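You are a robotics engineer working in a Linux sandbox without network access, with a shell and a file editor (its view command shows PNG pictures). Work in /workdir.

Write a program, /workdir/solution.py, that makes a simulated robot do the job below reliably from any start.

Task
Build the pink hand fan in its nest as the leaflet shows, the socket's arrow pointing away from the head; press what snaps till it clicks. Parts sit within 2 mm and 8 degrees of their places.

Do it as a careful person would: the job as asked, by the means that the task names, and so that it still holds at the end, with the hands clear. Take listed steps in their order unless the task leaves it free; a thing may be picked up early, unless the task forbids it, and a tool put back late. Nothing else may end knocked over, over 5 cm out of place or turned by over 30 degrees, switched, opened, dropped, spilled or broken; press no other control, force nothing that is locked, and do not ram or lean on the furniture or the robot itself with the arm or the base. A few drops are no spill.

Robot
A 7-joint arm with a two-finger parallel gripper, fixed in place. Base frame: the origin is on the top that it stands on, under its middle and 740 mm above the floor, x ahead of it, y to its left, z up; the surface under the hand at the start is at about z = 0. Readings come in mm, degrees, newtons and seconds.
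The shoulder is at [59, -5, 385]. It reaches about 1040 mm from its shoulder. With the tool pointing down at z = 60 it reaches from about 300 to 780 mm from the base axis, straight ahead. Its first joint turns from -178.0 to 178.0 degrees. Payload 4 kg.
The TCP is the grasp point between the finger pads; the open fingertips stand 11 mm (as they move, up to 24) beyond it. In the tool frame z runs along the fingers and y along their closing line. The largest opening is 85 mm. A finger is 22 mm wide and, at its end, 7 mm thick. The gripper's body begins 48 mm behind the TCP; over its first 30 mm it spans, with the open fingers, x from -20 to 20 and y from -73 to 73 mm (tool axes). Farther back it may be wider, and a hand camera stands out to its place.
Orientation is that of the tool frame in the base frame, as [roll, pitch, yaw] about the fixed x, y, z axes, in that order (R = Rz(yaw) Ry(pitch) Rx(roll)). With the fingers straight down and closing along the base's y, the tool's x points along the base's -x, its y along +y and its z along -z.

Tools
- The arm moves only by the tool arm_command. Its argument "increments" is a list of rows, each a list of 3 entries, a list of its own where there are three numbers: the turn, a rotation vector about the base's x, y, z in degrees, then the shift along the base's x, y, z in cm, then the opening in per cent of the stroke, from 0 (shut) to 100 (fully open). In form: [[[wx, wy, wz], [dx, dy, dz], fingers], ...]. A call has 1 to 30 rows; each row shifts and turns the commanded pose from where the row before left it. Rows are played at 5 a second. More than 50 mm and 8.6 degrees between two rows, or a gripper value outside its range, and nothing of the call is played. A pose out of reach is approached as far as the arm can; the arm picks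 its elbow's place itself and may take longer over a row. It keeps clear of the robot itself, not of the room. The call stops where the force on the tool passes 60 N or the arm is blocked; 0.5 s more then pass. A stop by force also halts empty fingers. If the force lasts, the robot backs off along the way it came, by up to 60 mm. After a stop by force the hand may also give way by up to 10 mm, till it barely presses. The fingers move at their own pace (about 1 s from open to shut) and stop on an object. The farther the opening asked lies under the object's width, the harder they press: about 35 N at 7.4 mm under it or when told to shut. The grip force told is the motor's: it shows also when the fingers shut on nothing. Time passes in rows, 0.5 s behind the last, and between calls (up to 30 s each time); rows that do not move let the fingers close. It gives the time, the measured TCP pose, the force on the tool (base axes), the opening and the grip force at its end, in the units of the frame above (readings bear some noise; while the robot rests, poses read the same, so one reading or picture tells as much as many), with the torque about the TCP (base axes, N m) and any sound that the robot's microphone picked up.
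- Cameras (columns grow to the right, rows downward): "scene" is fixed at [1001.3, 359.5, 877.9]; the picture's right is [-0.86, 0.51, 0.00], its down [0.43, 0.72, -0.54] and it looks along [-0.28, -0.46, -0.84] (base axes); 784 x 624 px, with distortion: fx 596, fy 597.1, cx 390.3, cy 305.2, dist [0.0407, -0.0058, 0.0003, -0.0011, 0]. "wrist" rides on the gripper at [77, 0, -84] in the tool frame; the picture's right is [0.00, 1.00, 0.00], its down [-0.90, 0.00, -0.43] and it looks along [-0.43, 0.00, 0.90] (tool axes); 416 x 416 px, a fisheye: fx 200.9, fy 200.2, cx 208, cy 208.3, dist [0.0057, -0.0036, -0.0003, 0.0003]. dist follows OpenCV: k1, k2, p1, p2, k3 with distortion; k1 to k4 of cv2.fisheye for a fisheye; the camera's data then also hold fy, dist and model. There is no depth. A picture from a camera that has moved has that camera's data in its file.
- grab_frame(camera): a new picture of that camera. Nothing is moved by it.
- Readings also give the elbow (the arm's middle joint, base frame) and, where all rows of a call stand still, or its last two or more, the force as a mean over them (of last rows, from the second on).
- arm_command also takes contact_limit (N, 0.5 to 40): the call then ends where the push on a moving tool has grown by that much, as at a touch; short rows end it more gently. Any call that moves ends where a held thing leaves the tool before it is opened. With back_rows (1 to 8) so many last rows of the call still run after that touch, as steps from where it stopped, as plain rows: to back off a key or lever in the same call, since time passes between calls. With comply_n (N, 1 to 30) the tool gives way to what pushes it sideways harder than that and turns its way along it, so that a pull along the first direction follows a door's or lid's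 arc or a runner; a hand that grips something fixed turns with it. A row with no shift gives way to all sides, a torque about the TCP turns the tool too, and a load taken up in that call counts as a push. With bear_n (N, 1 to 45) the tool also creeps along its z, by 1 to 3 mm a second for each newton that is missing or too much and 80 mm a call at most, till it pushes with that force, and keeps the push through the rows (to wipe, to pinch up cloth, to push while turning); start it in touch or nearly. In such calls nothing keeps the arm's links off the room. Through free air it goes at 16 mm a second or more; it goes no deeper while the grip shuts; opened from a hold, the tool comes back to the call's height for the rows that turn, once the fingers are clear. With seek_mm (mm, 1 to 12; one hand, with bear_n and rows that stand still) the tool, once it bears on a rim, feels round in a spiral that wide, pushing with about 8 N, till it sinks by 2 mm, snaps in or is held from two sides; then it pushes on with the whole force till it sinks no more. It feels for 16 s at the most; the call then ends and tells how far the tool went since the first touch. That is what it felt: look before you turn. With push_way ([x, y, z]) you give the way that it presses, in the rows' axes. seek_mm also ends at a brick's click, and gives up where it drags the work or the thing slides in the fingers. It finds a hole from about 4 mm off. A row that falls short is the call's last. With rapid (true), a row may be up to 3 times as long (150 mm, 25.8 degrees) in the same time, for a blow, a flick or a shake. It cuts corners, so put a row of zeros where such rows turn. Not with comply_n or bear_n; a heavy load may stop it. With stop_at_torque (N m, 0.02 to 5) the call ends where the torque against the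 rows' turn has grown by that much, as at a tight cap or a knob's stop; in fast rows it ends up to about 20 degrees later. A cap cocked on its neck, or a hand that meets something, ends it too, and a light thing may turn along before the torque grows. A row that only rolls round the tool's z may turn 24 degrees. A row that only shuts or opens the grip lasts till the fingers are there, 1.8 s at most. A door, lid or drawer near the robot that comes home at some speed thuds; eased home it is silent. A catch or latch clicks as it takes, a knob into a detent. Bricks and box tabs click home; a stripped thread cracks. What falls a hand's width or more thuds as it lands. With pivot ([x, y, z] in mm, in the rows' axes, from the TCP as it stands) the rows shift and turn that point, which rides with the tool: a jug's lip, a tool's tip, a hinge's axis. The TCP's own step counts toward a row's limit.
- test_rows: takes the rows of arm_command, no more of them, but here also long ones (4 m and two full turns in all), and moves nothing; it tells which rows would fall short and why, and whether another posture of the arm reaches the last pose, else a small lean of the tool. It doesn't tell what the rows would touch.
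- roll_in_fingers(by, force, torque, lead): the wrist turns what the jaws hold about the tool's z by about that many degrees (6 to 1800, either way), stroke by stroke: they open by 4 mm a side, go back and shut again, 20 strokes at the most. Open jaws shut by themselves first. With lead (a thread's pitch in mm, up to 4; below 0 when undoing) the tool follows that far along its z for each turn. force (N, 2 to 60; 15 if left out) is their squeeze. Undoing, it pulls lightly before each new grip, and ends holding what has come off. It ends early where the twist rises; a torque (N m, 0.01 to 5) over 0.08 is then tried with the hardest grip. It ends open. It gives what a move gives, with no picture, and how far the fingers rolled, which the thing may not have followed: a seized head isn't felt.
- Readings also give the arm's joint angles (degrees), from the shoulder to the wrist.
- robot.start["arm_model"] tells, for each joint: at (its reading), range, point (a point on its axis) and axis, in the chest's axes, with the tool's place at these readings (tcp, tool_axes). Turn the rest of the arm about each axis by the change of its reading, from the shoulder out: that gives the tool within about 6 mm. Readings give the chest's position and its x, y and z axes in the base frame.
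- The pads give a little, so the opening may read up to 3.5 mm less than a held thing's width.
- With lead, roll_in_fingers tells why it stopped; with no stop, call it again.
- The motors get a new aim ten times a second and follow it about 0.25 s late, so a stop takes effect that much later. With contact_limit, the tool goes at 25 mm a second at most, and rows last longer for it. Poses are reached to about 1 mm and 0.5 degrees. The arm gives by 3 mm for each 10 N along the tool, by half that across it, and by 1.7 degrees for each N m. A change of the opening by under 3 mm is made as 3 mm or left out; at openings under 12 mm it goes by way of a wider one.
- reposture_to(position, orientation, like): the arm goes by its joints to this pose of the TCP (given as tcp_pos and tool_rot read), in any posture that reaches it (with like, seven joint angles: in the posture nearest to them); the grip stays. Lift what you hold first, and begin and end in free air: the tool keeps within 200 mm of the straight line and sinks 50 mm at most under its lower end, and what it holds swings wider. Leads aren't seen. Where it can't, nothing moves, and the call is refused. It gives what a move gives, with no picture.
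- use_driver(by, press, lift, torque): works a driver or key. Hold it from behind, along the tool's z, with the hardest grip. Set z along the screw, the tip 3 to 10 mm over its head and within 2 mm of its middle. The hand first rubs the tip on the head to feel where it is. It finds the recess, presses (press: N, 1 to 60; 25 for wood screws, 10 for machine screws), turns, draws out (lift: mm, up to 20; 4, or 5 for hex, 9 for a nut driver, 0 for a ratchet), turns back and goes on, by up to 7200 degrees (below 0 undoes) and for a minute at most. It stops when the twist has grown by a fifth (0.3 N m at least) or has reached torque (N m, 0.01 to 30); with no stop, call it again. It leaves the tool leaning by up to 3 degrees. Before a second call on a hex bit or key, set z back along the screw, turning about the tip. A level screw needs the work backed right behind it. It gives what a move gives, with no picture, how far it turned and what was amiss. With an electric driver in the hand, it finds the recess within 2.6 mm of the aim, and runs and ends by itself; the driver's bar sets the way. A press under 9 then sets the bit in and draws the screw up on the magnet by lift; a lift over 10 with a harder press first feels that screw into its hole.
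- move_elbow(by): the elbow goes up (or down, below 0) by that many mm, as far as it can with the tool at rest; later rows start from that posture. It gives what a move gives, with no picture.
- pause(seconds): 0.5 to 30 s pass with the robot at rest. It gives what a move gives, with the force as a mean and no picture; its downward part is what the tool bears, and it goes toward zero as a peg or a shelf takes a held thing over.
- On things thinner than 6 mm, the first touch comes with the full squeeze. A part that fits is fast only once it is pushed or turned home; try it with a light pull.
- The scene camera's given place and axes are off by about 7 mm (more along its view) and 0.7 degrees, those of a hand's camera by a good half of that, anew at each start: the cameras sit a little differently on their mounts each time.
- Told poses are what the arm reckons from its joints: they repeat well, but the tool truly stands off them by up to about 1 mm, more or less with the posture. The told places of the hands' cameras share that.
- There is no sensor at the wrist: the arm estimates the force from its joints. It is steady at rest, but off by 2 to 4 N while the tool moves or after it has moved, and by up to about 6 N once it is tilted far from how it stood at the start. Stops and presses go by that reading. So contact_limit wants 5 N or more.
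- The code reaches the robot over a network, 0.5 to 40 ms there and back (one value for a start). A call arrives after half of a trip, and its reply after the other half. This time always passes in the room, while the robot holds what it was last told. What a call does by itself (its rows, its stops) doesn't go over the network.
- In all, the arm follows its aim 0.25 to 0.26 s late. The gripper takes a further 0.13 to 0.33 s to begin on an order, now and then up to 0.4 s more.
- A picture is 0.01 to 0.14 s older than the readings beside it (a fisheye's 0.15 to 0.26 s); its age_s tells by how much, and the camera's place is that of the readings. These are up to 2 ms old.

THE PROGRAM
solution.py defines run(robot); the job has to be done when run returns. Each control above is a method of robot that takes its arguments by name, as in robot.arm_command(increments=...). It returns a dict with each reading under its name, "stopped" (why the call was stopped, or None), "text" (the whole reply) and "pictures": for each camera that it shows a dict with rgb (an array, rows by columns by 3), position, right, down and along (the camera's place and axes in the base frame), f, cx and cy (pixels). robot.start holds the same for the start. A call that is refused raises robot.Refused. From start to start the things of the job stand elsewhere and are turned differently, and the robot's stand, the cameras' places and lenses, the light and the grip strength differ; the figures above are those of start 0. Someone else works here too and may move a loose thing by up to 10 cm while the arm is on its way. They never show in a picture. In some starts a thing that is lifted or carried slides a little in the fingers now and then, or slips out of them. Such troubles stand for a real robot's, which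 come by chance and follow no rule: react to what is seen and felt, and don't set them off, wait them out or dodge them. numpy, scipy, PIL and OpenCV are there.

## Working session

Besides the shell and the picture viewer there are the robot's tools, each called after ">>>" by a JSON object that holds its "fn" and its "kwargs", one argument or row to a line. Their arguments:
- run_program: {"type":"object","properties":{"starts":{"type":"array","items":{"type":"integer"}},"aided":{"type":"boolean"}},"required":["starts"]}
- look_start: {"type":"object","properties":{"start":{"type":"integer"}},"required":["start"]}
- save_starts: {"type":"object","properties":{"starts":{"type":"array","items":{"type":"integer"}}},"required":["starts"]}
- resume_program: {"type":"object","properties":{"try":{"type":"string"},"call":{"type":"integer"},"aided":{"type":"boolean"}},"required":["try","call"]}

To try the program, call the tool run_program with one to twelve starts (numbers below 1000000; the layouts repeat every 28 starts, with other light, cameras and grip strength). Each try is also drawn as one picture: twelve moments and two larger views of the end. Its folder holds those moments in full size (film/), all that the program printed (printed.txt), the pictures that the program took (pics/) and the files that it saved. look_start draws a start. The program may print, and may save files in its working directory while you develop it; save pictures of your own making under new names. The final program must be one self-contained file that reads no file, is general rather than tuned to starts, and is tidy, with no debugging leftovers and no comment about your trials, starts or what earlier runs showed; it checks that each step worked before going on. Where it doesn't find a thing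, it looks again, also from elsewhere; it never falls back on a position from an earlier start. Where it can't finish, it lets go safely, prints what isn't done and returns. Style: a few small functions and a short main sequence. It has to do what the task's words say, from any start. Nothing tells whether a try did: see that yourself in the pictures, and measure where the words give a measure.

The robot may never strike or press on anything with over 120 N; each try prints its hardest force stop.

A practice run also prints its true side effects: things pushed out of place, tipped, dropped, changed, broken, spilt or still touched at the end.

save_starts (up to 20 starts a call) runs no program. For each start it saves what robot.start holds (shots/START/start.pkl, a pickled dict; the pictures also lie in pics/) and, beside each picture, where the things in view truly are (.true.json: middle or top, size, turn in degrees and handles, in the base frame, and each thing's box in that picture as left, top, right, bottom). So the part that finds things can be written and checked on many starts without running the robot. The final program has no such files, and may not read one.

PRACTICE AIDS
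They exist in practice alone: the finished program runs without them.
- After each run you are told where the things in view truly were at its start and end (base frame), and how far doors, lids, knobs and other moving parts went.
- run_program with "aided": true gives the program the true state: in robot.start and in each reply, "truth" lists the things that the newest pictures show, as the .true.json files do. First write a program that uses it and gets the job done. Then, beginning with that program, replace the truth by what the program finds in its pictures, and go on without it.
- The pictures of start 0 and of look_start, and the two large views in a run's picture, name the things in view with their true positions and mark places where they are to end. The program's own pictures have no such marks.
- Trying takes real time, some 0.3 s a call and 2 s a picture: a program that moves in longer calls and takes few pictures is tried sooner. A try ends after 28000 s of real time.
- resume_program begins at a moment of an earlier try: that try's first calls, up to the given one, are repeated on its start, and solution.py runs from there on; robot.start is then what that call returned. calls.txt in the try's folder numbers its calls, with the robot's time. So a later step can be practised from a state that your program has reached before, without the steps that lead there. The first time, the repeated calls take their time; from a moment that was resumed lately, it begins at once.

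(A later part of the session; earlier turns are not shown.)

```bash
cd /workdir && sed -n 640,1000p dev/main.py; cat dev/dbg.py
```

```text
        self.lie = 0.0      # the yaw of the last part found
        self.hint = None    # where the present part was last known to be
        self.level = 0.0    # the error in the heights that the hand feels

    def find_nest(self):
        """Finds the trays and, roughly, the nest between them. Ends with the hand high above it."""
        arm, picture = self.arm, self.robot.start['pictures']['scene']
        for place in ((380, 0), (380, -200), (380, 200), None):
            scene = View(picture)
            self.trays = find_trays(scene)
            if len(self.trays) == 2:
                score, pose = match(scene, NEST, np.mean(self.trays, 0), 250, 3)
                note('nest', self.trays, score, pose)
                if score > 0.4:
                    arm.home = pose
                    arm.unwind()
                    return pose
            if place:
                arm.swing_to(place)
                picture = self.robot.grab_frame(camera='scene')['pictures']['scene']
        raise Failed('the nest and its trays were not found')

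    def calibrate(self, pose):
        """Measures the nest from several sides, and with it how the wrist camera sits on its mount."""
        arm, views = self.arm, []
        for x, turn, z, lean in ((70, 0, 135, 0), (130, 0, 90, 0), (70, -70, 90, 0), (90, 45, 90, 0), (90, 0, 90, 20)):
            yaw = pose[3] + turn * np.sign(wrap(pose[3] - bearing(pose)))
            views.append(arm.look_at(placed([x, 0, 0], pose), yaw, z, lean))
            if len(views) == 1:
                pose = refine(views, NEST, match(views[0], NEST, pose, 40, 1.5)[1], (0, 1, 2, 3), reaches=(10, 6, 3))[0]
                pose[2] = 0
        self.nest, arm.mount, share = refine(views, NEST, pose, mount=arm.mount, reaches=(12, 8, 5, 3, 2, 1.5))
        note('calibrated', self.nest, arm.mount, share)
        if share < 0.5:
            raise Failed('the nest could not be measured')
        self.lie = self.nest[3]

    def survey(self, z, turn):
        places = sorted([*self.trays, self.nest[:2]], key=lambda p: -turned(p, -self.nest[3])[0])
        yaw = self.nest[3] - turn * np.sign(wrap(self.nest[3] - bearing(self.nest)))
        self.overviews = [self.arm.look_at(place, yaw, z, setback=65) for place in places]

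    def inspect(self, part, shape, guess, need):
        """Looks closely at the place where a part should be. Returns the shape in which it lies and its pose, or None."""
        for _ in range(3):
            guess = np.array([*guess[:2], TRAY_FLOOR, self.lie + wrap(guess[3] - self.lie, 180) * bool(shape.period)])
            try:
                turn, lean = any_stance(shape, guess, shape.setback)[3:]
                view = self.arm.look_at(guess, guess[3] + turn, LOOK_Z + 10 * (part is HOUSING), lean,
                                        shape.setback - 24 * np.sin(np.radians(lean)))
            except Failed as trouble:
                note('odd', trouble)
                return None
            quality, pose, shape = max(((*locate(view, kind, guess, 35, self.lie), kind) for kind in (part, *part.fallen)),
                                       key=lambda found: found[0])
            note('fit', part.name, quality, pose, shape is part)
            if quality < need:
                return None
            if apart(pose, guess) < 15:
                return shape, pose
            guess = pose

    def guesses(self, part):
        """Shapes and places to look for, each with how well it has to show there. Takes new overviews as needed."""
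        if self.hint is not None:
            yield part, self.hint, 0.47
        yield from ((part, pose, 0.47) for _, pose in candidates(self.overviews, [part], 0.42))
        for z, turn, need in ((150, 0, 0.47), (190, 25, 0.35)):
            self.survey(z, turn)
            yield from ((shape, pose, need) for shape, pose in candidates(self.overviews, (part, *part.fallen), need - 0.08))

    def find(self, part):
        """The shape in which a loose part lies, and its pose."""
        for shape, guess, need in self.guesses(part):
            found = self.inspect(part, shape, guess, need)
            if found:
                self.hint, self.lie = found[1], found[1][3]
                return found
        raise Failed(f'the {part.name} was not found')

    def grasp(self, part, pose, hold, room=12, deeper=0.0):
        """Grips a part, as much deeper than planned as the fingers get, and returns the hold that it truly has."""
        arm, hold = self.arm, raised(hold, self.level)
        hand = hand_for(pose, hold)
        deeper = 8 if part.ledge and not hold[4] else deeper
        arm.travel(raised(hand, part.height - part.grip + 6), gap=part.width + room, rest=0)
        arm.touch(raised(hand, -deeper), 6 if deeper else 8)
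        if arm.tcp[2] < hand[2] + (7 if part.foot else 2):
            arm.move(0, rest=1)
            note('grasp', part.name, arm.tcp - hand[:3], arm.reading['finger_gap'], arm.reading['ft_force'])
            if abs(arm.reading['finger_gap'] - part.width) < (4 if part.period and wrap(hold[3], 180) else 2.5):
                return hold + [*turned(turned(arm.tcp - hand[:3], -hand[3]) * [1, 0, 1], hold[3]), 0, 0]
        note('odd grasp', part.name, arm.tcp - hand[:3], arm.reading['finger_gap'])
        arm.move(part.width + room, raised(arm.pose, to=max(LOOK_Z, arm.pose[2] + 20)))
        raise Missed(f'the {part.name} could not be gripped')

    def holds(self, part):
        return self.arm.gap == 0 and self.arm.reading['finger_gap'] > part.width - 4

    def clearance(self, part, start, goal):
        """The height at which a part passes over the loose parts and what is built on its way."""
        way = np.linspace(start[:2], goal[:2], 30)
        passed = [other for other in self.built if apart(way, self.seat(other)).min() < radius(other) + radius(part) + 10]
        return 7 + max([LOOSE_TOP] + [other.seat[1] + other.height for other in passed])

    def carry(self, part, hold, place):
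        """Carries the held part to above a place, or lets it down where it is if it can't get there."""
        arm, hand = self.arm, hand_for(place, hold)
        top = self.clearance(part, arm.tip, hand) + hold[2] + 11 * abs(np.sin(np.radians(hold[4])))
        top = max(top, arm.pose[2] + 15)
        arrived = arm.move(raised(arm.pose, 12), raised(arm.pose, to=top), step=15) and arm.travel(raised(hand, to=top), top, step=25)
        note('carried', part.name, arm.reading['stopped'], arm.reading['finger_gap'])
        if not arrived or not self.holds(part):
            self.hint = np.array([*arm.tip, arm.pose[3] - hold[3]])
            if self.holds(part):
                arm.touch(raised(arm.pose, to=hold[2] - 3), 6)
                self.let_go()
            raise Missed(f'the {part.name} was lost on its way')

    def let_go(self, spare=4.0):
        arm = self.arm
        arm.move(arm.reading['finger_gap'] + spare, rest=1)
        arm.move(raised(arm.pose, 12), raised(arm.pose, 30), step=12)

    def set_down(self, part, hold, place):
        self.carry(part, hold, place)
        self.hint = place
        self.arm.touch(raised(hand_for(place, hold), -6), 6)
        self.let_go()

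    def free_place(self, part, yaw, holds=None):
        """A place near the nest with room around the part, which the arm reaches well with each of those holds."""
        ground = 'tray' if part is BOARD else 'table'   # the board has the table's colour
        points = grid(self.nest, TRAY_FLOOR * (ground == 'tray'), 240, 2)
        free = self.arm.look_at(self.nest, self.nest[3], 150, setback=65).colours(points) == ground
        free = cv2.medianBlur(np.uint8(np.pad(free[2:-2, 2:-2], 2)), 3)
        room = 2 * cv2.distanceTransform(free, cv2.DIST_L2, 5)
        value = np.minimum(room, part.width / 2 + (50 if holds else 30)) - 0.1 * apart(points, self.nest)
        for hold, z in product(holds or [hand_at([0, 0, part.grip], 0, 0, part.width)], (0, 100)):
            value[~reachable(hand_for(np.array([0, 0, z, yaw]), hold), 30, points)] -= 100
        best = np.unravel_index(value.argmax(), value.shape)
        note('free place', turned(points[best] - self.nest[:3], -self.nest[3]), room[best], value[best])
        return np.array([*points[best], yaw])

    def fetch(self, part, pose, place, **options):
        """Brings a part that lies awkwardly to a place where it can be taken for fitting."""
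        self.set_down(part, self.grasp(part, pose, any_stance(part, pose), **options), place)

    def stand_up(self, part, shape, pose):
        """Lays a part that has tipped over along the nest, and there raises it by swinging the hand over it."""
        lying, standing = (hand_at([0, 0, z], 0, lean, shape.width) for z, lean in ((shape.height / 2, 35), (shape.foot, -40)))
        yaw = self.nest[3] + 180 * (abs(wrap(self.nest[3] - bearing(self.nest))) > 45)
        place = self.free_place(shape, yaw, (lying, standing))
        self.fetch(shape, pose, place)
        seen, pose = self.inspect(part, shape, place, 0.4) or (None, None)
        if seen is not shape or abs(wrap(pose[3] - yaw)) > 40:
            raise Missed(f'the {part.name} did not stay as it was laid')
        self.grasp(shape, pose, lying)
        self.set_down(shape, standing, place)
        self.arm.move(within_reach([*self.arm.pose[:2], 130, self.arm.pose[3], 0]))

    def seat(self, part):
        frame = self.frames.get(part.host, self.nest)
        return np.array([*placed([part.seat[0], 0, part.seat[1]], frame), frame[3]])

    def insert(self, part, hand):
        """Lowers the held part into its seat, feeling for it if need be. Returns whether it may be let go."""
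        arm, hand = self.arm, raised(hand, part.slide)

        def stuck(by=3.2):
            return self.holds(part) and not arm.clicked and (arm.tcp[2] > hand[2] + by or apart(arm.tcp, hand) > 4.5)

        arm.touch(hand if part.slide else raised(hand, -8))
        note('touch', part.name, turned(arm.tcp - hand[:3], -self.nest[3]))
        if stuck(3.2 if part.snaps else 1.5):
            arm.seek(22 if part.firm else 12)
            note('odd sought', part.name, turned(arm.tcp - hand[:3], -self.nest[3]))
            if part.slide and arm.tcp[2] < hand[2]:
                arm.move(raised(arm.pose, to=hand[2]))
        if part.firm and self.holds(part) and not arm.clicked and not stuck():
            arm.push(25)
            note('push', part.name, turned(arm.tcp - hand[:3], -self.nest[3]), arm.clicked)
        return not stuck(1.5 if part.slide else 3.2)

    def press(self, part, force):
        """Presses on the part in its seat with the fingertips. Returns how far it stands above its place."""
        arm, (gap, height) = self.arm, part.feel or (0, part.height)
        hand = hand_at(self.seat(part)[:3] + [0, 0, height], arm.pose[3], 0, gap)
        arm.travel(raised(hand, 15), hand[2] + 15, gap)
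        arm.touch(raised(hand, -8))
        if arm.tcp[2] < hand[2] + 5:
            arm.push(force)
        proud = arm.tcp[2] - hand[2] - self.level
        note('pressed', part.name, proud)
        arm.move(raised(arm.pose, 20))
        return proud

    def align(self, host):
        """Measures how a part sits, as others go into it."""
        seat = self.seat(host)
        view = self.arm.look_at(seat, seat[3], LOOK_Z + 10 * (host is not SHELL), setback=max(host.setback, 20))
        pose, _, share = refine([view], host, seat, (0, 1, 3) if host.period else (0, 1), reaches=(3, 2, 1.5))
        note('check', host.name, turned(pose - seat, -seat[3]), share)
        if share < 0.6 or apart(pose, seat) > 2.5:
            pose = seat
        self.frames[host] = np.array([*(pose[:2] - turned([host.seat[0], 0], pose[3])), 0, pose[3]])

    def deliver(self, part):
        """Takes a loose part to its seat or, where that can't be done yet, lays it ready for that."""
        (shape, pose), seat = self.find(part), self.seat(part)
        if shape is not part:
            return self.stand_up(part, shape, pose)
        hold = stance(part, [pose, seat], part.turns, part.lean)
        if hold is None:
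            return self.fetch(part, pose, self.free_place(part, seat[3] if part.faces else pose[3]))
        hold = self.grasp(part, pose, hold)
        self.carry(part, hold, seat)
        hook(self, part, hold, seat)
        if not self.insert(part, hand_for(seat, hold)):
            note('odd put back', part.name)
            return self.set_down(part, hold, pose)
        self.hint = seat
        self.let_go(part.spare)

    def settle(self, part):
        """Presses home a part that was left at its seat. Returns whether it is home; if it stands proud, takes it out."""
        self.hint = None
        proud = 0 if part.snaps and self.arm.clicked else self.press(part, 35 if part.snaps else 10)
        if self.arm.clicked if part.snaps else abs(proud) < (2.5 if part is SHELL else 1.4):
            self.level += proud * (part is SHELL)
            return True
        note('odd take out', part.name, proud)
        if proud > -1.4:
            pose = self.seat(part) + [0, 0, proud + part.slide, 0]
            self.fetch(part, pose, self.free_place(part, pose[3]), room=part.spare + 2, deeper=max(proud, 0))
        return False

    def fit(self, part):
        """Works on a part till it is home."""
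        if part.host in self.built[-1:] or part is COVER:
            self.align(part.host)
        self.hint, self.arm.clicked = None, False
        for _ in range(14):
            try:
                if self.hint is None or apart(self.hint, self.seat(part)) > 45:
                    self.deliver(part)
                elif self.settle(part):
                    return self.built.append(part)
            except Missed as trouble:
                print(f'Trying again, as {trouble}.')
        raise Failed(f'the {part.name} would not go home')

    def withdraw(self):
        """Lets down what the hand may still hold, and takes the hand clear of the work."""
        arm = self.arm
        if arm.gap == 0 and arm.reading['finger_gap'] > 2:
            arm.touch(raised(arm.pose, to=arm.tcp[2] - arm.tip[2] + 2), 6)
            self.let_go()
        arm.move(within_reach(raised(arm.pose, to=200)))


def run(robot):
    builder = Builder(robot)
    try:
        builder.calibrate(builder.find_nest())
        for part in STEPS:
            builder.fit(part)
        print('The fan is built.')
    except (Failed, robot.Refused) as trouble:
        print(f'Not done, as {trouble}. Still to fit: ' + ', '.join(part.name for part in STEPS[len(builder.built):]))
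    builder.withdraw()

import time as _time, pickle as _pickle, traceback as _tb
_LOG=[]; _ROBOT=[None]; _T0=_time.process_time()
def _fmt(a):
    if isinstance(a,Part): return a.name
    if isinstance(a,View): return '<view>'
    if isinstance(a,(float,np.floating)): return f'{a:.2f}'
    if isinstance(a,(np.ndarray,list,tuple)):
        try: return '['+' '.join(f'{v:.1f}' if abs(v)>=100 else f'{v:.2f}' for v in np.ravel(np.array(a,float)))+']'
        except Exception: return str(a)
    return str(a)
_LINES=[]
def note(*a):
    r=_ROBOT[0]; _LINES.append(f'{r.n if r else 0:4d} '+' '.join(_fmt(x) for x in a))
    if r is None: print(_LINES[-1])
    else: r.log.append(('note',r.n,[x.name if isinstance(x,Part) else None if isinstance(x,View) else str(x) if isinstance(x,Exception) else x for x in a]))
class _Spy:
    def __init__(s,robot): s._r=robot; s.start=robot.start; s.Refused=robot.Refused; s.n=0; s.log=[]
    def __getattr__(s,name):
        f=getattr(s._r,name)
        def call(**k):
            out=f(**k); s.n+=1
            s.log.append((name,s.n,k,{a:b for a,b in out.items() if a!='pictures'}))
            t=out['text']; st=out['stopped']
            if st and 'by as much as was asked' not in st: note('STOP',st[:200])
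            if 'heard' in t: note('HEARD',t.partition('heard')[2].split('\n')[0][:60])
            if 'out of reach' in t: note('REACH')
            return out
        return call
_run=run
def run(robot):
    r=_ROBOT[0]=_Spy(robot)
    try: _run(r)
    except Exception: print(_tb.format_exc()[-900:])
    finally:
        _LINES.append(f'cpu {_time.process_time()-_T0:.0f}')
        open('log.txt','w').write('\n'.join(_LINES)+'\n'); _pickle.dump(r.log,open('log.pkl','wb'))
def hook(*a): pass
```

```bash
cd /workdir && cat dev/main.py dev/dbg.py > solution.py && python -c "import ast;ast.parse(open('solution.py').read())" && cat dev/summ.py dev/fin.py dev/ed.py; ls runs | tail -5
```

```text
import sys,pickle,glob,re,numpy as np
sys.path.insert(0,'dev')
for d in sorted(glob.glob(f'runs/{sys.argv[1]}*')):
    try: L=open(d+'/log.txt').read().split('\n')
    except Exception as e: print(d,'no log'); continue
    out=[]
    for l in L:
        w=l.split()
        if len(w)<2: continue
        nums=[float(x) for x in re.findall(r'-?\d+\.\d+',l)]
        k=w[1]; show=False
        if k in('STOP','REACH','lost','odd'): show=True
        if k=='HEARD' and 'snap' not in l: show=True
        if k=='fit' and nums[0]<.56: show=True
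        if k=='match' and nums[0]<.55: show=True
        if k=='touch' and nums[2]>2.3: show=True
        if k=='push' and (nums[2]>1.4 or 'False' in l): show=True
        if k=='check' and (max(abs(nums[0])-(2 if 'block' in l else 0),abs(nums[1]))>1.6 or nums[-1]<.5): show=True
        if k=='grasp' and abs(nums[2])>(3 if 'ring' in l else 1.6): show=True
        if k=='pressed' and abs(nums[0])>1.0: show=True
        if k=='calibrated' and nums[-1]<.93: show=True
        if show: out.append(l.strip())
    n=sum(' grasp ' in l for l in L); print('==',d,'grasps',n,L[-2],open(d+'/printed.txt').read().strip()[:70]); print('\n'.join('   '+o for o in out[:int(sys.argv[2]) if len(sys.argv)>2 else 14]))
exec(open('dev/ds.py').read())
import collections
Z=dict(zip(STEPS,[31.6,36.6,35.6,40,39.8,47.2,35,40.5,48.6,62,65,63.3,42]))
T=collections.defaultdict(list)
for run in sorted(glob.glob(f'runs/{sys.argv[1]}*')):
    if not os.path.exists(run+'/log.pkl'): continue
    L=load(run+'/log.pkl'); t=things([l for l in L if l[0]=='arm_command'][-1][3])
    if 'is built' not in open(run+'/printed.txt').read(): continue
    sh=t[NAMES[SHELL]]; ny=round(sh['yaw']/45)*45
    o=np.array(sh['centre'][:2]+[0],float)
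    out=[]
    for p in STEPS:
        x=t.get(NAMES[p])
        if not x: continue
        d=turned(np.array(x['centre'])-o,-ny)-[p.seat[0]-10*(p is HOUSING),0,Z[p]]
        T[p.name].append([*d,wrap(x['yaw']-ny,180),x['tilt']])
for k,v in T.items():
    v=np.array(v); print(k.ljust(14),'mean',np.round(v.mean(0),1),'min',np.round(v.min(0),1),'max',np.round(v.max(0),1))
print('cell tilt',sorted(np.array(T['battery cell'])[:,4]))
s=open('dev/main.py').read()
def rep(a,b):
    global s
    assert s.count(a)>=1,a
    s=s.replace(a,b)
def between(a,b,new):
    global s
    i=s.index(a); j=s.index(b,i); s=s[:i]+new+s[j:]
import atexit
def done(): open('dev/main.py','w').write(s)
035_start35
035_start36
035_start37
035_start39
035_start40
```

>>> {"fn": "run_program", "kwargs": {
  "starts": [41,42,43,44,45,46,47,48,49,50,51,52],
  "aided": true
}}

```text
start 41: the program ran to its end; ended at 360 s after 188 calls; force stops 0; side effects: none; picture: runs/036_start41/film.png
truly, at the start (base frame, mm): ribbed handle shell middle [704.0, -220.0, 11.0], turned 92.0 degrees; charging socket block middle [708.0, -330.0, 14.0], turned 92.0 degrees; fan battery cell middle [562.0, -43.0, 12.0], turned 90.0 degrees; switch board middle [635.0, -177.0, 10.0], turned 92.0 degrees; head housing middle [706.0, 249.0, 31.0], turned 72.0 degrees; small motor middle [749.0, 334.0, 19.0], turned 72.0 degrees; front grille middle [578.0, 278.0, 8.0], turned 72.0 degrees; cell clip middle [637.0, -247.0, 11.0], turned 92.0 degrees; button cap middle [640.0, -317.0, 10.0], turned 92.0 degrees; loose impeller middle [683.0, 342.0, 12.0], turned 72.0 degrees; display cap middle [640.0, 259.0, 8.0], turned 72.0 degrees; front ring middle [603.0, 364.0, 9.0], turned 72.0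 degrees; handle cover middle [572.0, -250.0, 13.0], turned 92.0 degrees; hand fan leaflet middle [383.0, 15.0, 133.0], turned 89.0 degrees
truly, at the end (base frame, mm): ribbed handle shell middle [665.0, -13.0, 32.0], turned 90.0 degrees; charging socket block middle [664.0, -66.0, 37.0], turned 90.0 degrees; fan battery cell middle [665.0, -27.0, 36.0], turned 90.0 degrees; switch board middle [665.0, 21.0, 40.0], turned 90.0 degrees; head housing middle [665.0, 74.0, 35.0], turned 91.0 degrees; front grille middle [649.0, 145.0, 6.0], turned 95.0 degrees; cell clip middle [665.0, -27.0, 40.0], turned 90.0 degrees; button cap middle [665.0, 21.0, 47.0], turned 89.0 degrees; loose impeller middle [664.0, 84.0, 49.0], turned 90.0 degrees; display cap middle [641.0, 259.0, 8.0], turned 72.0 degrees; front ring middle [603.0, 364.0, 9.0], turned 72.0 degrees; handle cover middle [572.0, -250.0, 13.0], turned 92.0 degrees; handle parts tray middle [640.0, -247.0, 7.0], turned 92.0 degrees; hand fan leaflet middle [383.0, 15.0, 133.0], turned 89.0 degrees
Trying again, as the front grille was lost on its way.
Not done, as the front grille was not found. Still to fit: front grille, display cap, front ring, handle cover

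start 42: the program ran to its end; ended at 451 s after 233 calls; force stops 0; side effects: none; picture: runs/036_start42/film.png
truly, at the start (base frame, mm): ribbed handle shell middle [732.0, -326.0, 11.0], turned 90.0 degrees; charging socket block middle [731.0, -436.0, 14.0], turned 90.0 degrees; fan battery cell middle [612.0, -139.0, 12.0], turned 90.0 degrees; switch board middle [664.0, -280.0, 10.0], turned 90.0 degrees; head housing middle [763.0, 157.0, 31.0], turned 76.0 degrees; small motor middle [802.0, 245.0, 19.0], turned 76.0 degrees; front grille middle [634.0, 177.0, 8.0], turned 76.0 degrees; cell clip middle [664.0, -350.0, 11.0], turned 90.0 degrees; button cap middle [663.0, -420.0, 10.0], turned 90.0 degrees; loose impeller middle [735.0, 248.0, 12.0], turned 76.0 degrees; display cap middle [698.0, 163.0, 8.0], turned 76.0 degrees; front ring middle [654.0, 265.0, 9.0], turned 76.0 degrees; handle cover middle [599.0, -350.0, 13.0], turned 90.0 degrees; hand fan leaflet middle [398.0, -176.0, 133.0], turned 85.0 degrees
truly, at the end (base frame, mm): ribbed handle shell middle [715.0, -113.0, 32.0], turned 90.0 degrees; head housing middle [715.0, -27.0, 35.0], turned 89.0 degrees; front grille middle [715.0, -17.0, 62.0], turned 89.0 degrees; button cap middle [715.0, -79.0, 47.0], turned 92.0 degrees; loose impeller middle [715.0, -17.0, 49.0], turned 89.0 degrees; display cap middle [715.0, -17.0, 65.0], turned 89.0 degrees; front ring middle [715.0, -17.0, 63.0], turned 89.0 degrees; handle cover middle [715.0, -113.0, 42.0], turned 90.0 degrees; handle parts tray middle [667.0, -350.0, 7.0], turned 90.0 degrees; hand fan leaflet middle [398.0, -176.0, 133.0], turned 85.0 degrees; head parts tray middle [709.0, 204.0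, 7.0], turned 76.0 degrees
The fan is built.

start 43: the program ran to its end; ended at 466 s after 238 calls; force stops 0; side effects: none; picture: runs/036_start43/film.png
truly, at the start (base frame, mm): ribbed handle shell middle [708.0, -319.0, 11.0], turned 86.0 degrees; charging socket block middle [701.0, -428.0, 14.0], turned 86.0 degrees; fan battery cell middle [520.0, -33.0, 9.0], turned 77.0 degrees; switch board middle [644.0, -269.0, 10.0], turned 86.0 degrees; head housing middle [772.0, 187.0, 31.0], turned 108.0 degrees; small motor middle [756.0, 281.0, 19.0], turned 108.0 degrees; front grille middle [653.0, 134.0, 8.0], turned 108.0 degrees; cell clip middle [639.0, -339.0, 11.0], turned 86.0 degrees; button cap middle [634.0, -409.0, 10.0], turned 86.0 degrees; loose impeller middle [699.0, 249.0, 12.0], turned 108.0 degrees; display cap middle [714.0, 156.0, 8.0], turned 108.0 degrees; front ring middle [621.0, 218.0, 9.0], turned 108.0 degrees; handle cover middle [574.0, -334.0, 13.0], turned 86.0 degrees; hand fan leaflet middle [376.0, -17.0, 133.0], turned 87.0 degrees
truly, at the end (base frame, mm): ribbed handle shell middle [666.0, -113.0, 32.0], turned 90.0 degrees; head housing middle [665.0, -26.0, 35.0], turned 90.0 degrees; front grille middle [665.0, -18.0, 62.0], turned 90.0 degrees; button cap middle [666.0, -79.0, 47.0], turned 90.0 degrees; loose impeller middle [665.0, -17.0, 49.0], turned 90.0 degrees; display cap middle [665.0, -18.0, 65.0], turned 90.0 degrees; front ring middle [665.0, -17.0, 63.0], turned 89.0 degrees; handle cover middle [666.0, -113.0, 42.0], turned 90.0 degrees; handle parts tray middle [642.0, -339.0, 7.0], turned 86.0 degrees; hand fan leaflet middle [376.0, -17.0, 133.0], turned 87.0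 degrees; head parts tray middle [700.0, 197.0, 7.0], turned 108.0 degrees
The fan is built.

start 44: the program ran to its end; ended at 429 s after 222 calls; force stops 0; side effects: none; picture: runs/036_start44/film.png
truly, at the start (base frame, mm): ribbed handle shell middle [680.0, -223.0, 11.0], turned 90.0 degrees; charging socket block middle [680.0, -333.0, 14.0], turned 90.0 degrees; fan battery cell middle [585.0, 76.0, 9.0], turned 94.0 degrees; switch board middle [612.0, -178.0, 10.0], turned 90.0 degrees; head housing middle [775.0, 234.0, 31.0], turned 94.0 degrees; small motor middle [784.0, 329.0, 19.0], turned 94.0 degrees; front grille middle [646.0, 213.0, 8.0], turned 94.0 degrees; cell clip middle [612.0, -248.0, 11.0], turned 90.0 degrees; button cap middle [612.0, -318.0, 10.0], turned 90.0 degrees; loose impeller middle [720.0, 312.0, 12.0], turned 94.0 degrees; display cap middle [711.0, 219.0, 8.0], turned 94.0 degrees; front ring middle [637.0, 303.0, 9.0], turned 94.0 degrees; handle cover middle [547.0, -248.0, 13.0], turned 90.0 degrees; handle parts tray middle [615.0, -248.0, 7.0], turned 90.0 degrees; hand fan leaflet middle [371.0, 60.0, 133.0], turned 93.0 degrees
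truly, at the end (base frame, mm): ribbed handle shell middle [665.0, -13.0, 32.0], turned 90.0 degrees; head housing middle [665.0, 74.0, 35.0], turned 89.0 degrees; front grille middle [666.0, 83.0, 62.0], turned 89.0 degrees; button cap middle [665.0, 21.0, 47.0], turned 90.0 degrees; loose impeller middle [665.0, 84.0, 49.0], turned 88.0 degrees; display cap middle [666.0, 83.0, 65.0], turned 88.0 degrees; front ring middle [665.0, 83.0, 63.0], turned 88.0 degrees; handle cover middle [665.0, -13.0, 42.0], turned 90.0 degrees; handle parts tray middle [615.0, -248.0, 7.0], turned 90.0 degrees; hand fan leaflet middle [371.0, 60.0, 133.0], turned 93.0 degrees; head parts tray middle [708.0, 262.0, 7.0], turned 94.0 degrees
The fan is built.

start 45: the program ran to its end; ended at 467 s after 234 calls; force stops 0; side effects: none; picture: runs/036_start45/film.png
truly, at the start (base frame, mm): ribbed handle shell middle [722.0, -367.0, 11.0], turned 88.0 degrees; charging socket block middle [718.0, -477.0, 14.0], turned 88.0 degrees; fan battery cell middle [578.0, -142.0, 9.0], turned 69.0 degrees; switch board middle [656.0, -319.0, 10.0], turned 88.0 degrees; head housing middle [762.0, 103.0, 31.0], turned 98.0 degrees; small motor middle [763.0, 198.0, 19.0], turned 98.0 degrees; front grille middle [635.0, 71.0, 8.0], turned 98.0 degrees; cell clip middle [653.0, -389.0, 11.0], turned 88.0 degrees; button cap middle [650.0, -459.0, 10.0], turned 88.0 degrees; loose impeller middle [700.0, 176.0, 12.0], turned 98.0 degrees; display cap middle [699.0, 83.0, 8.0], turned 98.0 degrees; front ring middle [619.0, 160.0, 9.0], turned 98.0 degrees; handle cover middle [588.0, -386.0, 13.0], turned 88.0 degrees; hand fan leaflet middle [386.0, -88.0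, 133.0], turned 87.0 degrees; handle parts tray middle [656.0, -389.0, 7.0], turned 88.0 degrees
truly, at the end (base frame, mm): ribbed handle shell middle [715.0, -162.0, 32.0], turned 91.0 degrees; head housing middle [715.0, -76.0, 35.0], turned 89.0 degrees; front grille middle [717.0, -67.0, 62.0], turned 89.0 degrees; button cap middle [715.0, -128.0, 47.0], turned 91.0 degrees; loose impeller middle [716.0, -67.0, 49.0], turned 89.0 degrees; display cap middle [717.0, -67.0, 65.0], turned 89.0 degrees; front ring middle [716.0, -67.0, 63.0], turned 90.0 degrees; handle cover middle [715.0, -162.0, 42.0], turned 91.0 degrees; handle parts tray middle [656.0, -389.0, 7.0], turned 88.0 degrees; hand fan leaflet middle [386.0, -88.0, 133.0], turned 87.0 degrees; head parts tray middle [693.0, 125.0, 7.0], turned 98.0 degrees
The fan is built.

start 46: the program ran to its end; ended at 371 s after 200 calls; force stops 0; side effects: none; picture: runs/036_start46/film.png
truly, at the start (base frame, mm): ribbed handle shell middle [699.0, -370.0, 11.0], turned 92.0 degrees; charging socket block middle [703.0, -480.0, 14.0], turned 92.0 degrees; fan battery cell middle [568.0, -101.0, 9.0], turned 102.0 degrees; switch board middle [630.0, -327.0, 10.0], turned 92.0 degrees; head housing middle [703.0, 95.0, 31.0], turned 60.0 degrees; small motor middle [763.0, 170.0, 19.0], turned 60.0 degrees; front grille middle [584.0, 149.0, 8.0], turned 60.0 degrees; cell clip middle [632.0, -397.0, 11.0], turned 92.0 degrees; button cap middle [634.0, -467.0, 10.0], turned 92.0 degrees; loose impeller middle [700.0, 191.0, 12.0], turned 60.0 degrees; display cap middle [642.0, 118.0, 8.0], turned 60.0 degrees; front ring middle [626.0, 228.0, 9.0], turned 60.0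 degrees; handle cover middle [567.0, -399.0, 13.0], turned 92.0 degrees; hand fan leaflet middle [363.0, -93.0, 133.0], turned 95.0 degrees; head parts tray middle [663.0, 156.0, 7.0], turned 60.0 degrees; boxed wrist strap middle [334.0, 196.0, 14.0], turned 90.0 degrees
truly, at the end (base frame, mm): ribbed handle shell middle [665.0, -163.0, 32.0], turned 90.0 degrees; charging socket block middle [666.0, -217.0, 37.0], turned 90.0 degrees; fan battery cell middle [665.0, -176.0, 36.0], turned 90.0 degrees; switch board middle [665.0, -129.0, 40.0], turned 90.0 degrees; head housing middle [665.0, -76.0, 35.0], turned 90.0 degrees; front grille middle [758.0, 60.0, 9.0], turned 58.0 degrees; cell clip middle [665.0, -177.0, 40.0], turned 90.0 degrees; button cap middle [665.0, -129.0, 47.0], turned 90.0 degrees; loose impeller middle [664.0, -66.0, 49.0], turned 90.0 degrees; display cap middle [640.0, 121.0, 8.0], turned 60.0 degrees; front ring middle [626.0, 228.0, 9.0], turned 60.0 degrees; handle cover middle [567.0, -399.0, 13.0], turned 92.0 degrees; handle parts tray middle [635.0, -397.0, 7.0], turned 92.0 degrees; hand fan leaflet middle [363.0, -93.0, 133.0], turned 95.0 degrees
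Trying again, as the front grille was lost on its way.
Not done, as the front grille was not found. Still to fit: front grille, display cap, front ring, handle cover

start 47: the program ran to its end; ended at 421 s after 227 calls; force stops 0; side effects: none; picture: runs/036_start47/film.png
truly, at the start (base frame, mm): ribbed handle shell middle [702.0, -218.0, 11.0], turned 89.0 degrees; charging socket block middle [699.0, -328.0, 14.0], turned 89.0 degrees; fan battery cell middle [547.0, 69.0, 9.0], turned 100.0 degrees; switch board middle [635.0, -171.0, 10.0], turned 89.0 degrees; head housing middle [720.0, 276.0, 31.0], turned 118.0 degrees; small motor middle [689.0, 366.0, 19.0], turned 118.0 degrees; front grille middle [612.0, 203.0, 8.0], turned 118.0 degrees; cell clip middle [633.0, -241.0, 11.0], turned 89.0 degrees; button cap middle [631.0, -311.0, 10.0], turned 89.0 degrees; loose impeller middle [638.0, 324.0, 12.0], turned 118.0 degrees; display cap middle [668.0, 236.0, 8.0], turned 118.0 degrees; front ring middle [567.0, 282.0, 9.0], turned 118.0 degrees; handle cover middle [568.0, -240.0, 13.0], turned 89.0 degrees; hand fan leaflet middle [367.0, -92.0, 133.0], turned 95.0 degrees; handle parts tray middle [636.0, -241.0, 7.0], turned 89.0 degrees
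truly, at the end (base frame, mm): ribbed handle shell middle [665.0, -13.0, 32.0], turned 90.0 degrees; head housing middle [665.0, 74.0, 35.0], turned 89.0 degrees; front grille middle [666.0, 83.0, 62.0], turned 89.0 degrees; button cap middle [664.0, 21.0, 47.0], turned 89.0 degrees; loose impeller middle [665.0, 83.0, 49.0], turned 90.0 degrees; display cap middle [666.0, 83.0, 65.0], turned 89.0 degrees; front ring middle [665.0, 83.0, 63.0], turned 89.0 degrees; handle cover middle [665.0, -13.0, 42.0], turned 90.0 degrees; handle parts tray middle [636.0, -241.0, 7.0], turned 89.0 degrees; hand fan leaflet middle [367.0, -92.0, 133.0], turned 95.0 degrees; head parts tray middle [648.0, 274.0, 7.0], turned 118.0 degrees
Trying again, as the cell clip could not be gripped.
The fan is built.

start 48: the program ran to its end; ended at 424 s after 222 calls; force stops 0; side effects: none; picture: runs/036_start48/film.png
truly, at the start (base frame, mm): ribbed handle shell middle [701.0, -218.0, 11.0], turned 87.0 degrees; charging socket block middle [696.0, -327.0, 14.0], turned 87.0 degrees; fan battery cell middle [541.0, 41.0, 9.0], turned 94.0 degrees; switch board middle [636.0, -169.0, 10.0], turned 87.0 degrees; head housing middle [757.0, 236.0, 31.0], turned 63.0 degrees; small motor middle [813.0, 314.0, 19.0], turned 63.0 degrees; front grille middle [635.0, 284.0, 8.0], turned 63.0 degrees; cell clip middle [632.0, -239.0, 11.0], turned 87.0 degrees; button cap middle [629.0, -309.0, 10.0], turned 87.0 degrees; loose impeller middle [749.0, 332.0, 12.0], turned 63.0 degrees; display cap middle [694.0, 257.0, 8.0], turned 63.0 degrees; front ring middle [673.0, 366.0, 9.0], turned 63.0 degrees; handle cover middle [567.0, -236.0, 13.0],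 turned 87.0 degrees; hand fan leaflet middle [337.0, -45.0, 133.0], turned 91.0 degrees; handle parts tray middle [635.0, -239.0, 7.0], turned 87.0 degrees
truly, at the end (base frame, mm): ribbed handle shell middle [666.0, -13.0, 32.0], turned 90.0 degrees; head housing middle [665.0, 74.0, 35.0], turned 90.0 degrees; front grille middle [666.0, 83.0, 62.0], turned 90.0 degrees; button cap middle [666.0, 21.0, 47.0], turned 90.0 degrees; loose impeller middle [665.0, 84.0, 49.0], turned 89.0 degrees; display cap middle [666.0, 83.0, 65.0], turned 89.0 degrees; front ring middle [665.0, 84.0, 63.0], turned 89.0 degrees; handle cover middle [666.0, -13.0, 42.0], turned 90.0 degrees; handle parts tray middle [635.0, -239.0, 7.0], turned 87.0 degrees; hand fan leaflet middle [337.0, -45.0, 133.0], turned 91.0 degrees; head parts tray middle [713.0, 295.0, 7.0], turned 63.0 degrees
The fan is built.

start 49: the program ran to its end; ended at 401 s after 210 calls; force stops 0; side effects: none; picture: runs/036_start49/film.png
truly, at the start (base frame, mm): ribbed handle shell middle [683.0, -272.0, 11.0], turned 91.0 degrees; charging socket block middle [685.0, -382.0, 14.0], turned 91.0 degrees; fan battery cell middle [560.0, -12.0, 9.0], turned 72.0 degrees; switch board middle [614.0, -228.0, 10.0], turned 91.0 degrees; head housing middle [676.0, 192.0, 31.0], turned 99.0 degrees; small motor middle [676.0, 288.0, 19.0], turned 99.0 degrees; front grille middle [550.0, 160.0, 8.0], turned 99.0 degrees; cell clip middle [615.0, -298.0, 11.0], turned 91.0 degrees; button cap middle [617.0, -368.0, 10.0], turned 91.0 degrees; loose impeller middle [614.0, 265.0, 12.0], turned 99.0 degrees; display cap middle [614.0, 172.0, 8.0], turned 99.0 degrees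; front ring middle [533.0, 248.0, 9.0], turned 99.0 degrees; handle cover middle [550.0, -299.0, 13.0], turned 91.0 degrees; hand fan leaflet middle [368.0, -165.0, 133.0], turned 85.0 degrees; handle parts tray middle [618.0, -298.0, 7.0], turned 91.0 degrees
truly, at the end (base frame, mm): ribbed handle shell middle [664.0, -63.0, 32.0], turned 90.0 degrees; head housing middle [665.0, 24.0, 35.0], turned 89.0 degrees; front grille middle [666.0, 32.0, 62.0], turned 89.0 degrees; button cap middle [664.0, -28.0, 47.0], turned 90.0 degrees; loose impeller middle [665.0, 33.0, 49.0], turned 89.0 degrees; display cap middle [666.0, 32.0, 65.0], turned 88.0 degrees; front ring middle [665.0, 33.0, 63.0], turned 89.0 degrees; handle cover middle [665.0, -63.0, 42.0], turned 90.0 degrees; handle parts tray middle [618.0, -298.0, 7.0], turned 91.0 degrees; hand fan leaflet middle [368.0, -165.0, 133.0], turned 85.0 degrees; head parts tray middle [607.0, 214.0, 7.0], turned 99.0 degrees
The fan is built.

start 50: the program ran to its end; ended at 372 s after 197 calls; force stops 0; side effects: none; picture: runs/036_start50/film.png
truly, at the start (base frame, mm): ribbed handle shell middle [628.0, -324.0, 11.0], turned 85.0 degrees; charging socket block middle [618.0, -433.0, 14.0], turned 85.0 degrees; fan battery cell middle [517.0, -23.0, 9.0], turned 79.0 degrees; switch board middle [564.0, -273.0, 10.0], turned 85.0 degrees; head housing middle [663.0, 156.0, 31.0], turned 63.0 degrees; small motor middle [719.0, 234.0, 19.0], turned 63.0 degrees; front grille middle [541.0, 204.0, 8.0], turned 63.0 degrees; cell clip middle [558.0, -342.0, 11.0], turned 85.0 degrees; button cap middle [551.0, -412.0, 10.0], turned 85.0 degrees; loose impeller middle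 [655.0, 252.0, 12.0], turned 63.0 degrees; display cap middle [600.0, 176.0, 8.0], turned 63.0 degrees; front ring middle [579.0, 286.0, 9.0], turned 63.0 degrees; handle cover middle [493.0, -336.0, 13.0], turned 85.0 degrees; hand fan leaflet middle [288.0, -92.0, 133.0], turned 93.0 degrees; handle parts tray middle [561.0, -343.0, 7.0], turned 85.0 degrees
truly, at the end (base frame, mm): ribbed handle shell middle [616.0, -113.0, 32.0], turned 90.0 degrees; head housing middle [615.0, -26.0, 35.0], turned 90.0 degrees; front grille middle [616.0, -16.0, 62.0], turned 90.0 degrees; button cap middle [616.0, -78.0, 47.0], turned 90.0 degrees; loose impeller middle [615.0, -16.0, 49.0], turned 89.0 degrees; display cap middle [616.0, -16.0, 66.0], turned 90.0 degrees; front ring middle [615.0, -16.0, 63.0], turned 89.0 degrees; handle cover middle [616.0, -113.0, 42.0], turned 90.0 degrees; handle parts tray middle [561.0, -343.0, 7.0], turned 85.0 degrees; hand fan leaflet middle [288.0, -92.0, 133.0], turned 93.0 degrees; head parts tray middle [620.0, 215.0, 7.0], turned 63.0 degrees
The fan is built.

start 51: the program ran to its end; ended at 440 s after 222 calls; force stops 0; side effects: none; picture: runs/036_start51/film.png
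truly, at the start (base frame, mm): ribbed handle shell middle [685.0, -217.0, 11.0], turned 87.0 degrees; charging socket block middle [679.0, -327.0, 14.0], turned 87.0 degrees; fan battery cell middle [522.0, 30.0, 9.0], turned 93.0 degrees; switch board middle [619.0, -168.0, 10.0], turned 87.0 degrees; head housing middle [761.0, 255.0, 31.0], turned 82.0 degrees; small motor middle [788.0, 347.0, 19.0], turned 82.0 degrees; front grille middle [630.0, 260.0, 8.0], turned 82.0 degrees; cell clip middle [616.0, -238.0, 11.0], turned 87.0 degrees; button cap middle [612.0, -308.0, 10.0], turned 87.0 degrees; loose impeller middle [722.0, 342.0, 12.0], turned 82.0 degrees; display cap middle [695.0, 253.0, 8.0], turned 82.0 degrees; front ring middle [639.0, 349.0, 9.0], turned 82.0 degrees; handle cover middle [551.0, -235.0, 13.0], turned 87.0 degrees; hand fan leaflet middle [373.0, 83.0, 133.0], turned 87.0 degrees; handle parts tray middle [619.0, -238.0, 7.0], turned 87.0 degrees
truly, at the end (base frame, mm): ribbed handle shell middle [666.0, -13.0, 32.0], turned 90.0 degrees; head housing middle [665.0, 74.0, 35.0], turned 90.0 degrees; front grille middle [664.0, 83.0, 62.0], turned 92.0 degrees; button cap middle [666.0, 21.0, 47.0], turned 90.0 degrees; loose impeller middle [664.0, 84.0, 49.0], turned 91.0 degrees; display cap middle [664.0, 83.0, 66.0], turned 92.0 degrees; front ring middle [665.0, 84.0, 63.0], turned 88.0 degrees; handle cover middle [666.0, -13.0, 42.0], turned 90.0 degrees; handle parts tray middle [619.0, -238.0, 7.0], turned 87.0 degrees; hand fan leaflet middle [373.0, 83.0, 133.0], turned 87.0 degrees; head parts tray middle [701.0, 296.0, 7.0], turned 82.0 degrees
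The fan is built.

start 52: the program ran to its end; ended at 429 s after 222 calls; force stops 0; side effects: none; picture: runs/036_start52/film.png
truly, at the start (base frame, mm): ribbed handle shell middle [679.0, -269.0, 11.0], turned 89.0 degrees; charging socket block middle [678.0, -379.0, 14.0], turned 89.0 degrees; fan battery cell middle [467.0, -100.0, 9.0], turned 89.0 degrees; switch board middle [612.0, -224.0, 10.0], turned 89.0 degrees; head housing middle [712.0, 227.0, 31.0], turned 90.0 degrees; small motor middle [727.0, 321.0, 19.0], turned 90.0 degrees; front grille middle [582.0, 215.0, 8.0], turned 90.0 degrees; cell clip middle [611.0, -294.0, 11.0], turned 89.0 degrees; button cap middle [610.0, -364.0, 10.0], turned 89.0 degrees; loose impeller middle [662.0, 309.0, 12.0], turned 90.0 degrees; display cap middle [647.0, 217.0, 8.0], turned 90.0 degrees; front ring middle [579.0, 305.0, 9.0], turned 90.0 degrees; handle cover middle [546.0, -293.0, 13.0], turned 89.0 degrees; hand fan leaflet middle [303.0, -99.0, 133.0], turned 98.0 degrees; handle parts tray middle [614.0, -294.0, 7.0], turned 89.0 degrees
truly, at the end (base frame, mm): ribbed handle shell middle [616.0, -63.0, 32.0], turned 90.0 degrees; head housing middle [615.0, 24.0, 35.0], turned 90.0 degrees; front grille middle [615.0, 33.0, 62.0], turned 90.0 degrees; button cap middle [616.0, -29.0, 47.0], turned 90.0 degrees; loose impeller middle [615.0, 34.0, 49.0], turned 89.0 degrees; display cap middle [615.0, 33.0, 65.0], turned 89.0 degrees; front ring middle [615.0, 33.0, 63.0], turned 89.0 degrees; handle cover middle [616.0, -63.0, 42.0], turned 90.0 degrees; handle parts tray middle [614.0, -294.0, 7.0], turned 89.0 degrees; hand fan leaflet middle [303.0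, -99.0, 133.0], turned 98.0 degrees; head parts tray middle [647.0, 260.0, 7.0], turned 90.0 degrees
The fan is built.
```

```bash
cd /workdir && python dev/summ.py 036 30; for s in 41 46; do tail -25 runs/036_start$s/log.txt; ls runs/036_start$s/pics | tail -12; done; python dev/fin.py 036
```

```text
== runs/036_start41 grasps 12 cpu 21 Trying again, as the front grille was lost on its way.
Not done, as th
   171 STOP stopped in row 7: the held thing left the tool; the commanded pose is now the measured one
   173 fit front grille 0.00 [632.0 134.8 0.00 0.00] True
   175 fit front grille 0.00 None True
== runs/036_start42 grasps 16 cpu 29 The fan is built.
   114 fit button cap 0.54 [631.2 -80.21 0.00 88.92] True
   229 touch handle cover [-0.58 -0.33 5.50]
   230 STOP stopped in row 3: it sank and bears again, or is held from two sides; the commanded pose is now the measured one
   230 odd sought handle cover [-0.58 1.07 0.70]
== runs/036_start43 grasps 15 cpu 29 The fan is built.
   63 fit battery cell 0.26 [556.2 2.06 0.00 74.85] True
   133 touch head housing [0.19 -1.47 7.50]
   134 STOP stopped in row 3: it sank and bears again, or is held from two sides; the commanded pose is now the measured one
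   134 odd sought head housing [-0.62 0.42 -0.10]
   187 touch front grille [-0.78 0.43 3.30]
   188 odd sought front grille [2.62 -1.87 -0.20]
== runs/036_start44 grasps 15 cpu 28 The fan is built.
   218 touch handle cover [0.17 0.36 7.40]
   219 STOP stopped in row 3: it sank and bears again, or is held from two sides; the commanded pose is now the measured one
   219 odd sought handle cover [-0.13 1.46 0.60]
== runs/036_start45 grasps 16 cpu 27 The fan is built.
   27 touch handle shell [0.49 0.16 3.80]
   28 odd sought handle shell [1.29 -0.04 2.80]
== runs/036_start46 grasps 13 cpu 21 Trying again, as the front grille was lost on its way.
Not done, as th
   183 STOP stopped in row 6: the held thing left the tool; the commanded pose is now the measured one
   185 fit front grille 0.00 None True
   187 fit front grille 0.00 None True
== runs/036_start47 grasps 16 cpu 29 Trying again, as the cell clip could not be gripped.
The fan is built.
   68 odd grasp cell clip [0.22 0.02 -0.15] 0.00
   71 fit cell clip 0.00 [638.0 -205.6 0.00 140.0] True
   73 fit cell clip 0.00 [636.8 -206.8 0.00 110.0] True
   75 fit cell clip 0.31 [554.8 -20.97 0.00 78.09] True
== runs/036_start48 grasps 15 cpu 29 The fan is built.

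== runs/036_start49 grasps 14 cpu 28 The fan is built.
   206 touch handle cover [-1.07 0.27 5.40]
   207 STOP stopped in row 3: it sank and bears again, or is held from two sides; the commanded pose is now the measured one
   207 odd sought handle cover [1.43 0.97 0.50]
== runs/036_start50 grasps 13 cpu 29 The fan is built.
   168 pressed display cap 1.28
== runs/036_start51 grasps 15 cpu 29 The fan is built.
   201 touch front ring [-0.26 -0.88 3.40]
   202 odd sought front ring [1.75 1.61 0.10]
== runs/036_start52 grasps 15 cpu 29 The fan is built.

 129 fit motor 0.91 [748.9 333.4 4.00 71.52] True
 131 free place [0.12 -84.00 0.00] 38.00 29.50
 134 grasp motor [-0.12 -0.04 0.46] 15.50 [0.70 0.20 0.70]
 136 carried motor None 15.50
 141 fit motor 0.90 [748.5 -13.05 0.00 71.52] True
 144 grasp motor [-0.57 -0.45 -0.88] 16.00 [-1.10 0.10 0.50]
 146 carried motor None 16.00
 147 touch motor [-0.07 -0.09 -0.30]
 152 pressed motor -0.02
 153 candidate impeller 0.63 [683.7 341.4 4.00 0.00]
 155 fit impeller 0.71 [683.4 341.5 4.00 71.52] True
 158 grasp impeller [-0.32 -0.26 0.09] 13.70 [0.80 -0.30 1.70]
 160 carried impeller None 13.70
 161 touch impeller [0.07 -1.09 1.20]
 162 HEARD : snap
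 162 push impeller [-0.33 -0.69 0.00] True
 164 candidate front grille 0.73 [578.0 277.2 4.00 0.00]
 166 fit front grille 0.77 [577.6 277.3 4.00 71.52] True
 169 grasp front grille [-0.11 0.33 0.15] 23.50 [-1.50 -1.10 2.00]
 171 STOP stopped in row 7: the held thing left the tool; the commanded pose is now the measured one
 171 carried front grille stopped in row 7: the held thing left the tool; the commanded pose is now the measured one 0.00
 173 fit front grille 0.00 [632.0 134.8 0.00 0.00] True
 173 candidate front grille 0.73 [578.0 277.2 4.00 0.00]
 175 fit front grille 0.00 None True
cpu 21
210_wrist.json
210_wrist.png
213_wrist.json
213_wrist.png
215_wrist.json
215_wrist.png
217_wrist.json
217_wrist.png
219_wrist.json
219_wrist.png
221_wrist.json
221_wrist.png
 141 fit motor 0.91 [762.8 169.7 4.00 60.51] True
 143 free place [33.99 86.00 0.00] 38.00 28.65
 146 grasp motor [0.19 -0.74 -0.06] 16.00 [-1.10 -0.50 1.00]
 148 carried motor None 16.00
 153 fit motor 0.89 [578.0 -131.1 0.00 60.51] True
 156 grasp motor [0.21 -0.10 -0.08] 16.00 [-1.20 -0.70 1.60]
 158 carried motor None 16.00
 159 touch motor [-0.09 -0.53 -0.30]
 164 pressed motor -0.32
 165 candidate impeller 0.54 [700.6 190.9 4.00 0.00]
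 167 fit impeller 0.69 [700.0 190.7 4.00 60.51] True
 170 grasp impeller [-0.25 0.12 -0.41] 13.70 [-1.00 0.00 0.70]
 172 carried impeller None 13.70
 173 touch impeller [0.24 -0.63 1.40]
 174 HEARD : snap
 174 push impeller [-0.06 -0.33 0.00] True
 176 candidate front grille 0.61 [584.3 148.6 4.00 0.00]
 178 fit front grille 0.72 [583.9 148.6 4.00 60.51] True
 181 grasp front grille [0.02 -0.13 -0.15] 23.80 [-0.30 -0.90 3.30]
 183 STOP stopped in row 6: the held thing left the tool; the commanded pose is now the measured one
 183 carried front grille stopped in row 6: the held thing left the tool; the commanded pose is now the measured one 0.00
 185 fit front grille 0.00 None True
 185 candidate front grille 0.61 [584.3 148.6 4.00 0.00]
 187 fit front grille 0.00 None True
cpu 21
224_wrist.json
224_wrist.png
226_wrist.json
226_wrist.png
228_wrist.json
228_wrist.png
231_wrist.json
231_wrist.png
233_wrist.json
233_wrist.png
235_wrist.json
235_wrist.png
handle shell   mean [0.  0.  0.4 0.1 0. ] min [0.  0.  0.4 0.  0. ] max [0.  0.  0.4 1.  0. ]
socket block   mean [-0.5  0.2  0.4  0.1  0. ] min [-0.7 -0.   0.4  0.   0. ] max [0.3 1.  0.4 1.  0. ]
battery cell   mean [-0.4 -0.1  0.4  0.  18. ] min [-1.5 -1.   0.4  0.  11. ] max [ 0.5 -0.   0.4  0.  79. ]
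cell clip      mean [-0.2 -0.   0.   0.3  0. ] min [-0.4 -0.   0.   0.   0. ] max [ 0.6 -0.   0.   1.   0. ]
switch board   mean [-0.   0.1  0.2  0.2  0. ] min [-0.2  0.   0.2  0.   0. ] max [0.8 1.  0.2 1.  0. ]
button cap     mean [-0.   0.1 -0.2  0.2  0. ] min [-0.2  0.  -0.2 -1.   0. ] max [ 0.8  1.  -0.2  2.   0. ]
head housing   mean [ 0.3  0.4  0.  -0.5  0. ] min [-0.5 -1.   0.  -1.   0. ] max [0.5 1.  0.  0.  0. ]
motor          mean [-0.2  0.3  0.5 -0.9  0. ] min [-1.5 -1.   0.5 -4.   0. ] max [0.5 1.  0.5 2.  0. ]
impeller       mean [-0.1  0.4  0.4 -0.7  0. ] min [-1.5 -1.   0.4 -2.   0. ] max [0.5 2.  0.4 1.  0. ]
front grille   mean [-0.7 -0.2  0.  -0.3  0. ] min [-1.5 -2.   0.  -1.   0. ] max [0.5 2.  0.  2.  0. ]
display cap    mean [-0.7 -0.2  0.2 -0.7  0. ] min [-1.5 -2.   0.  -2.   0. ] max [0.5 2.  1.  2.  0. ]
front ring     mean [-0.3  0.3 -0.3 -1.1  0. ] min [-1.5 -1.  -0.3 -2.   0. ] max [ 0.5  1.  -0.3  0.   0. ]
handle cover   mean [ 0.4 -0.1  0.   0.1  0. ] min [ 0.4 -1.   0.   0.   0. ] max [0.4 0.  0.  1.  0. ]
cell tilt [np.float64(11.0), np.float64(11.0), np.float64(11.0), np.float64(11.0), np.float64(11.0), np.float64(11.0), np.float64(11.0), np.float64(12.0), np.float64(12.0), np.float64(79.0)]
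```

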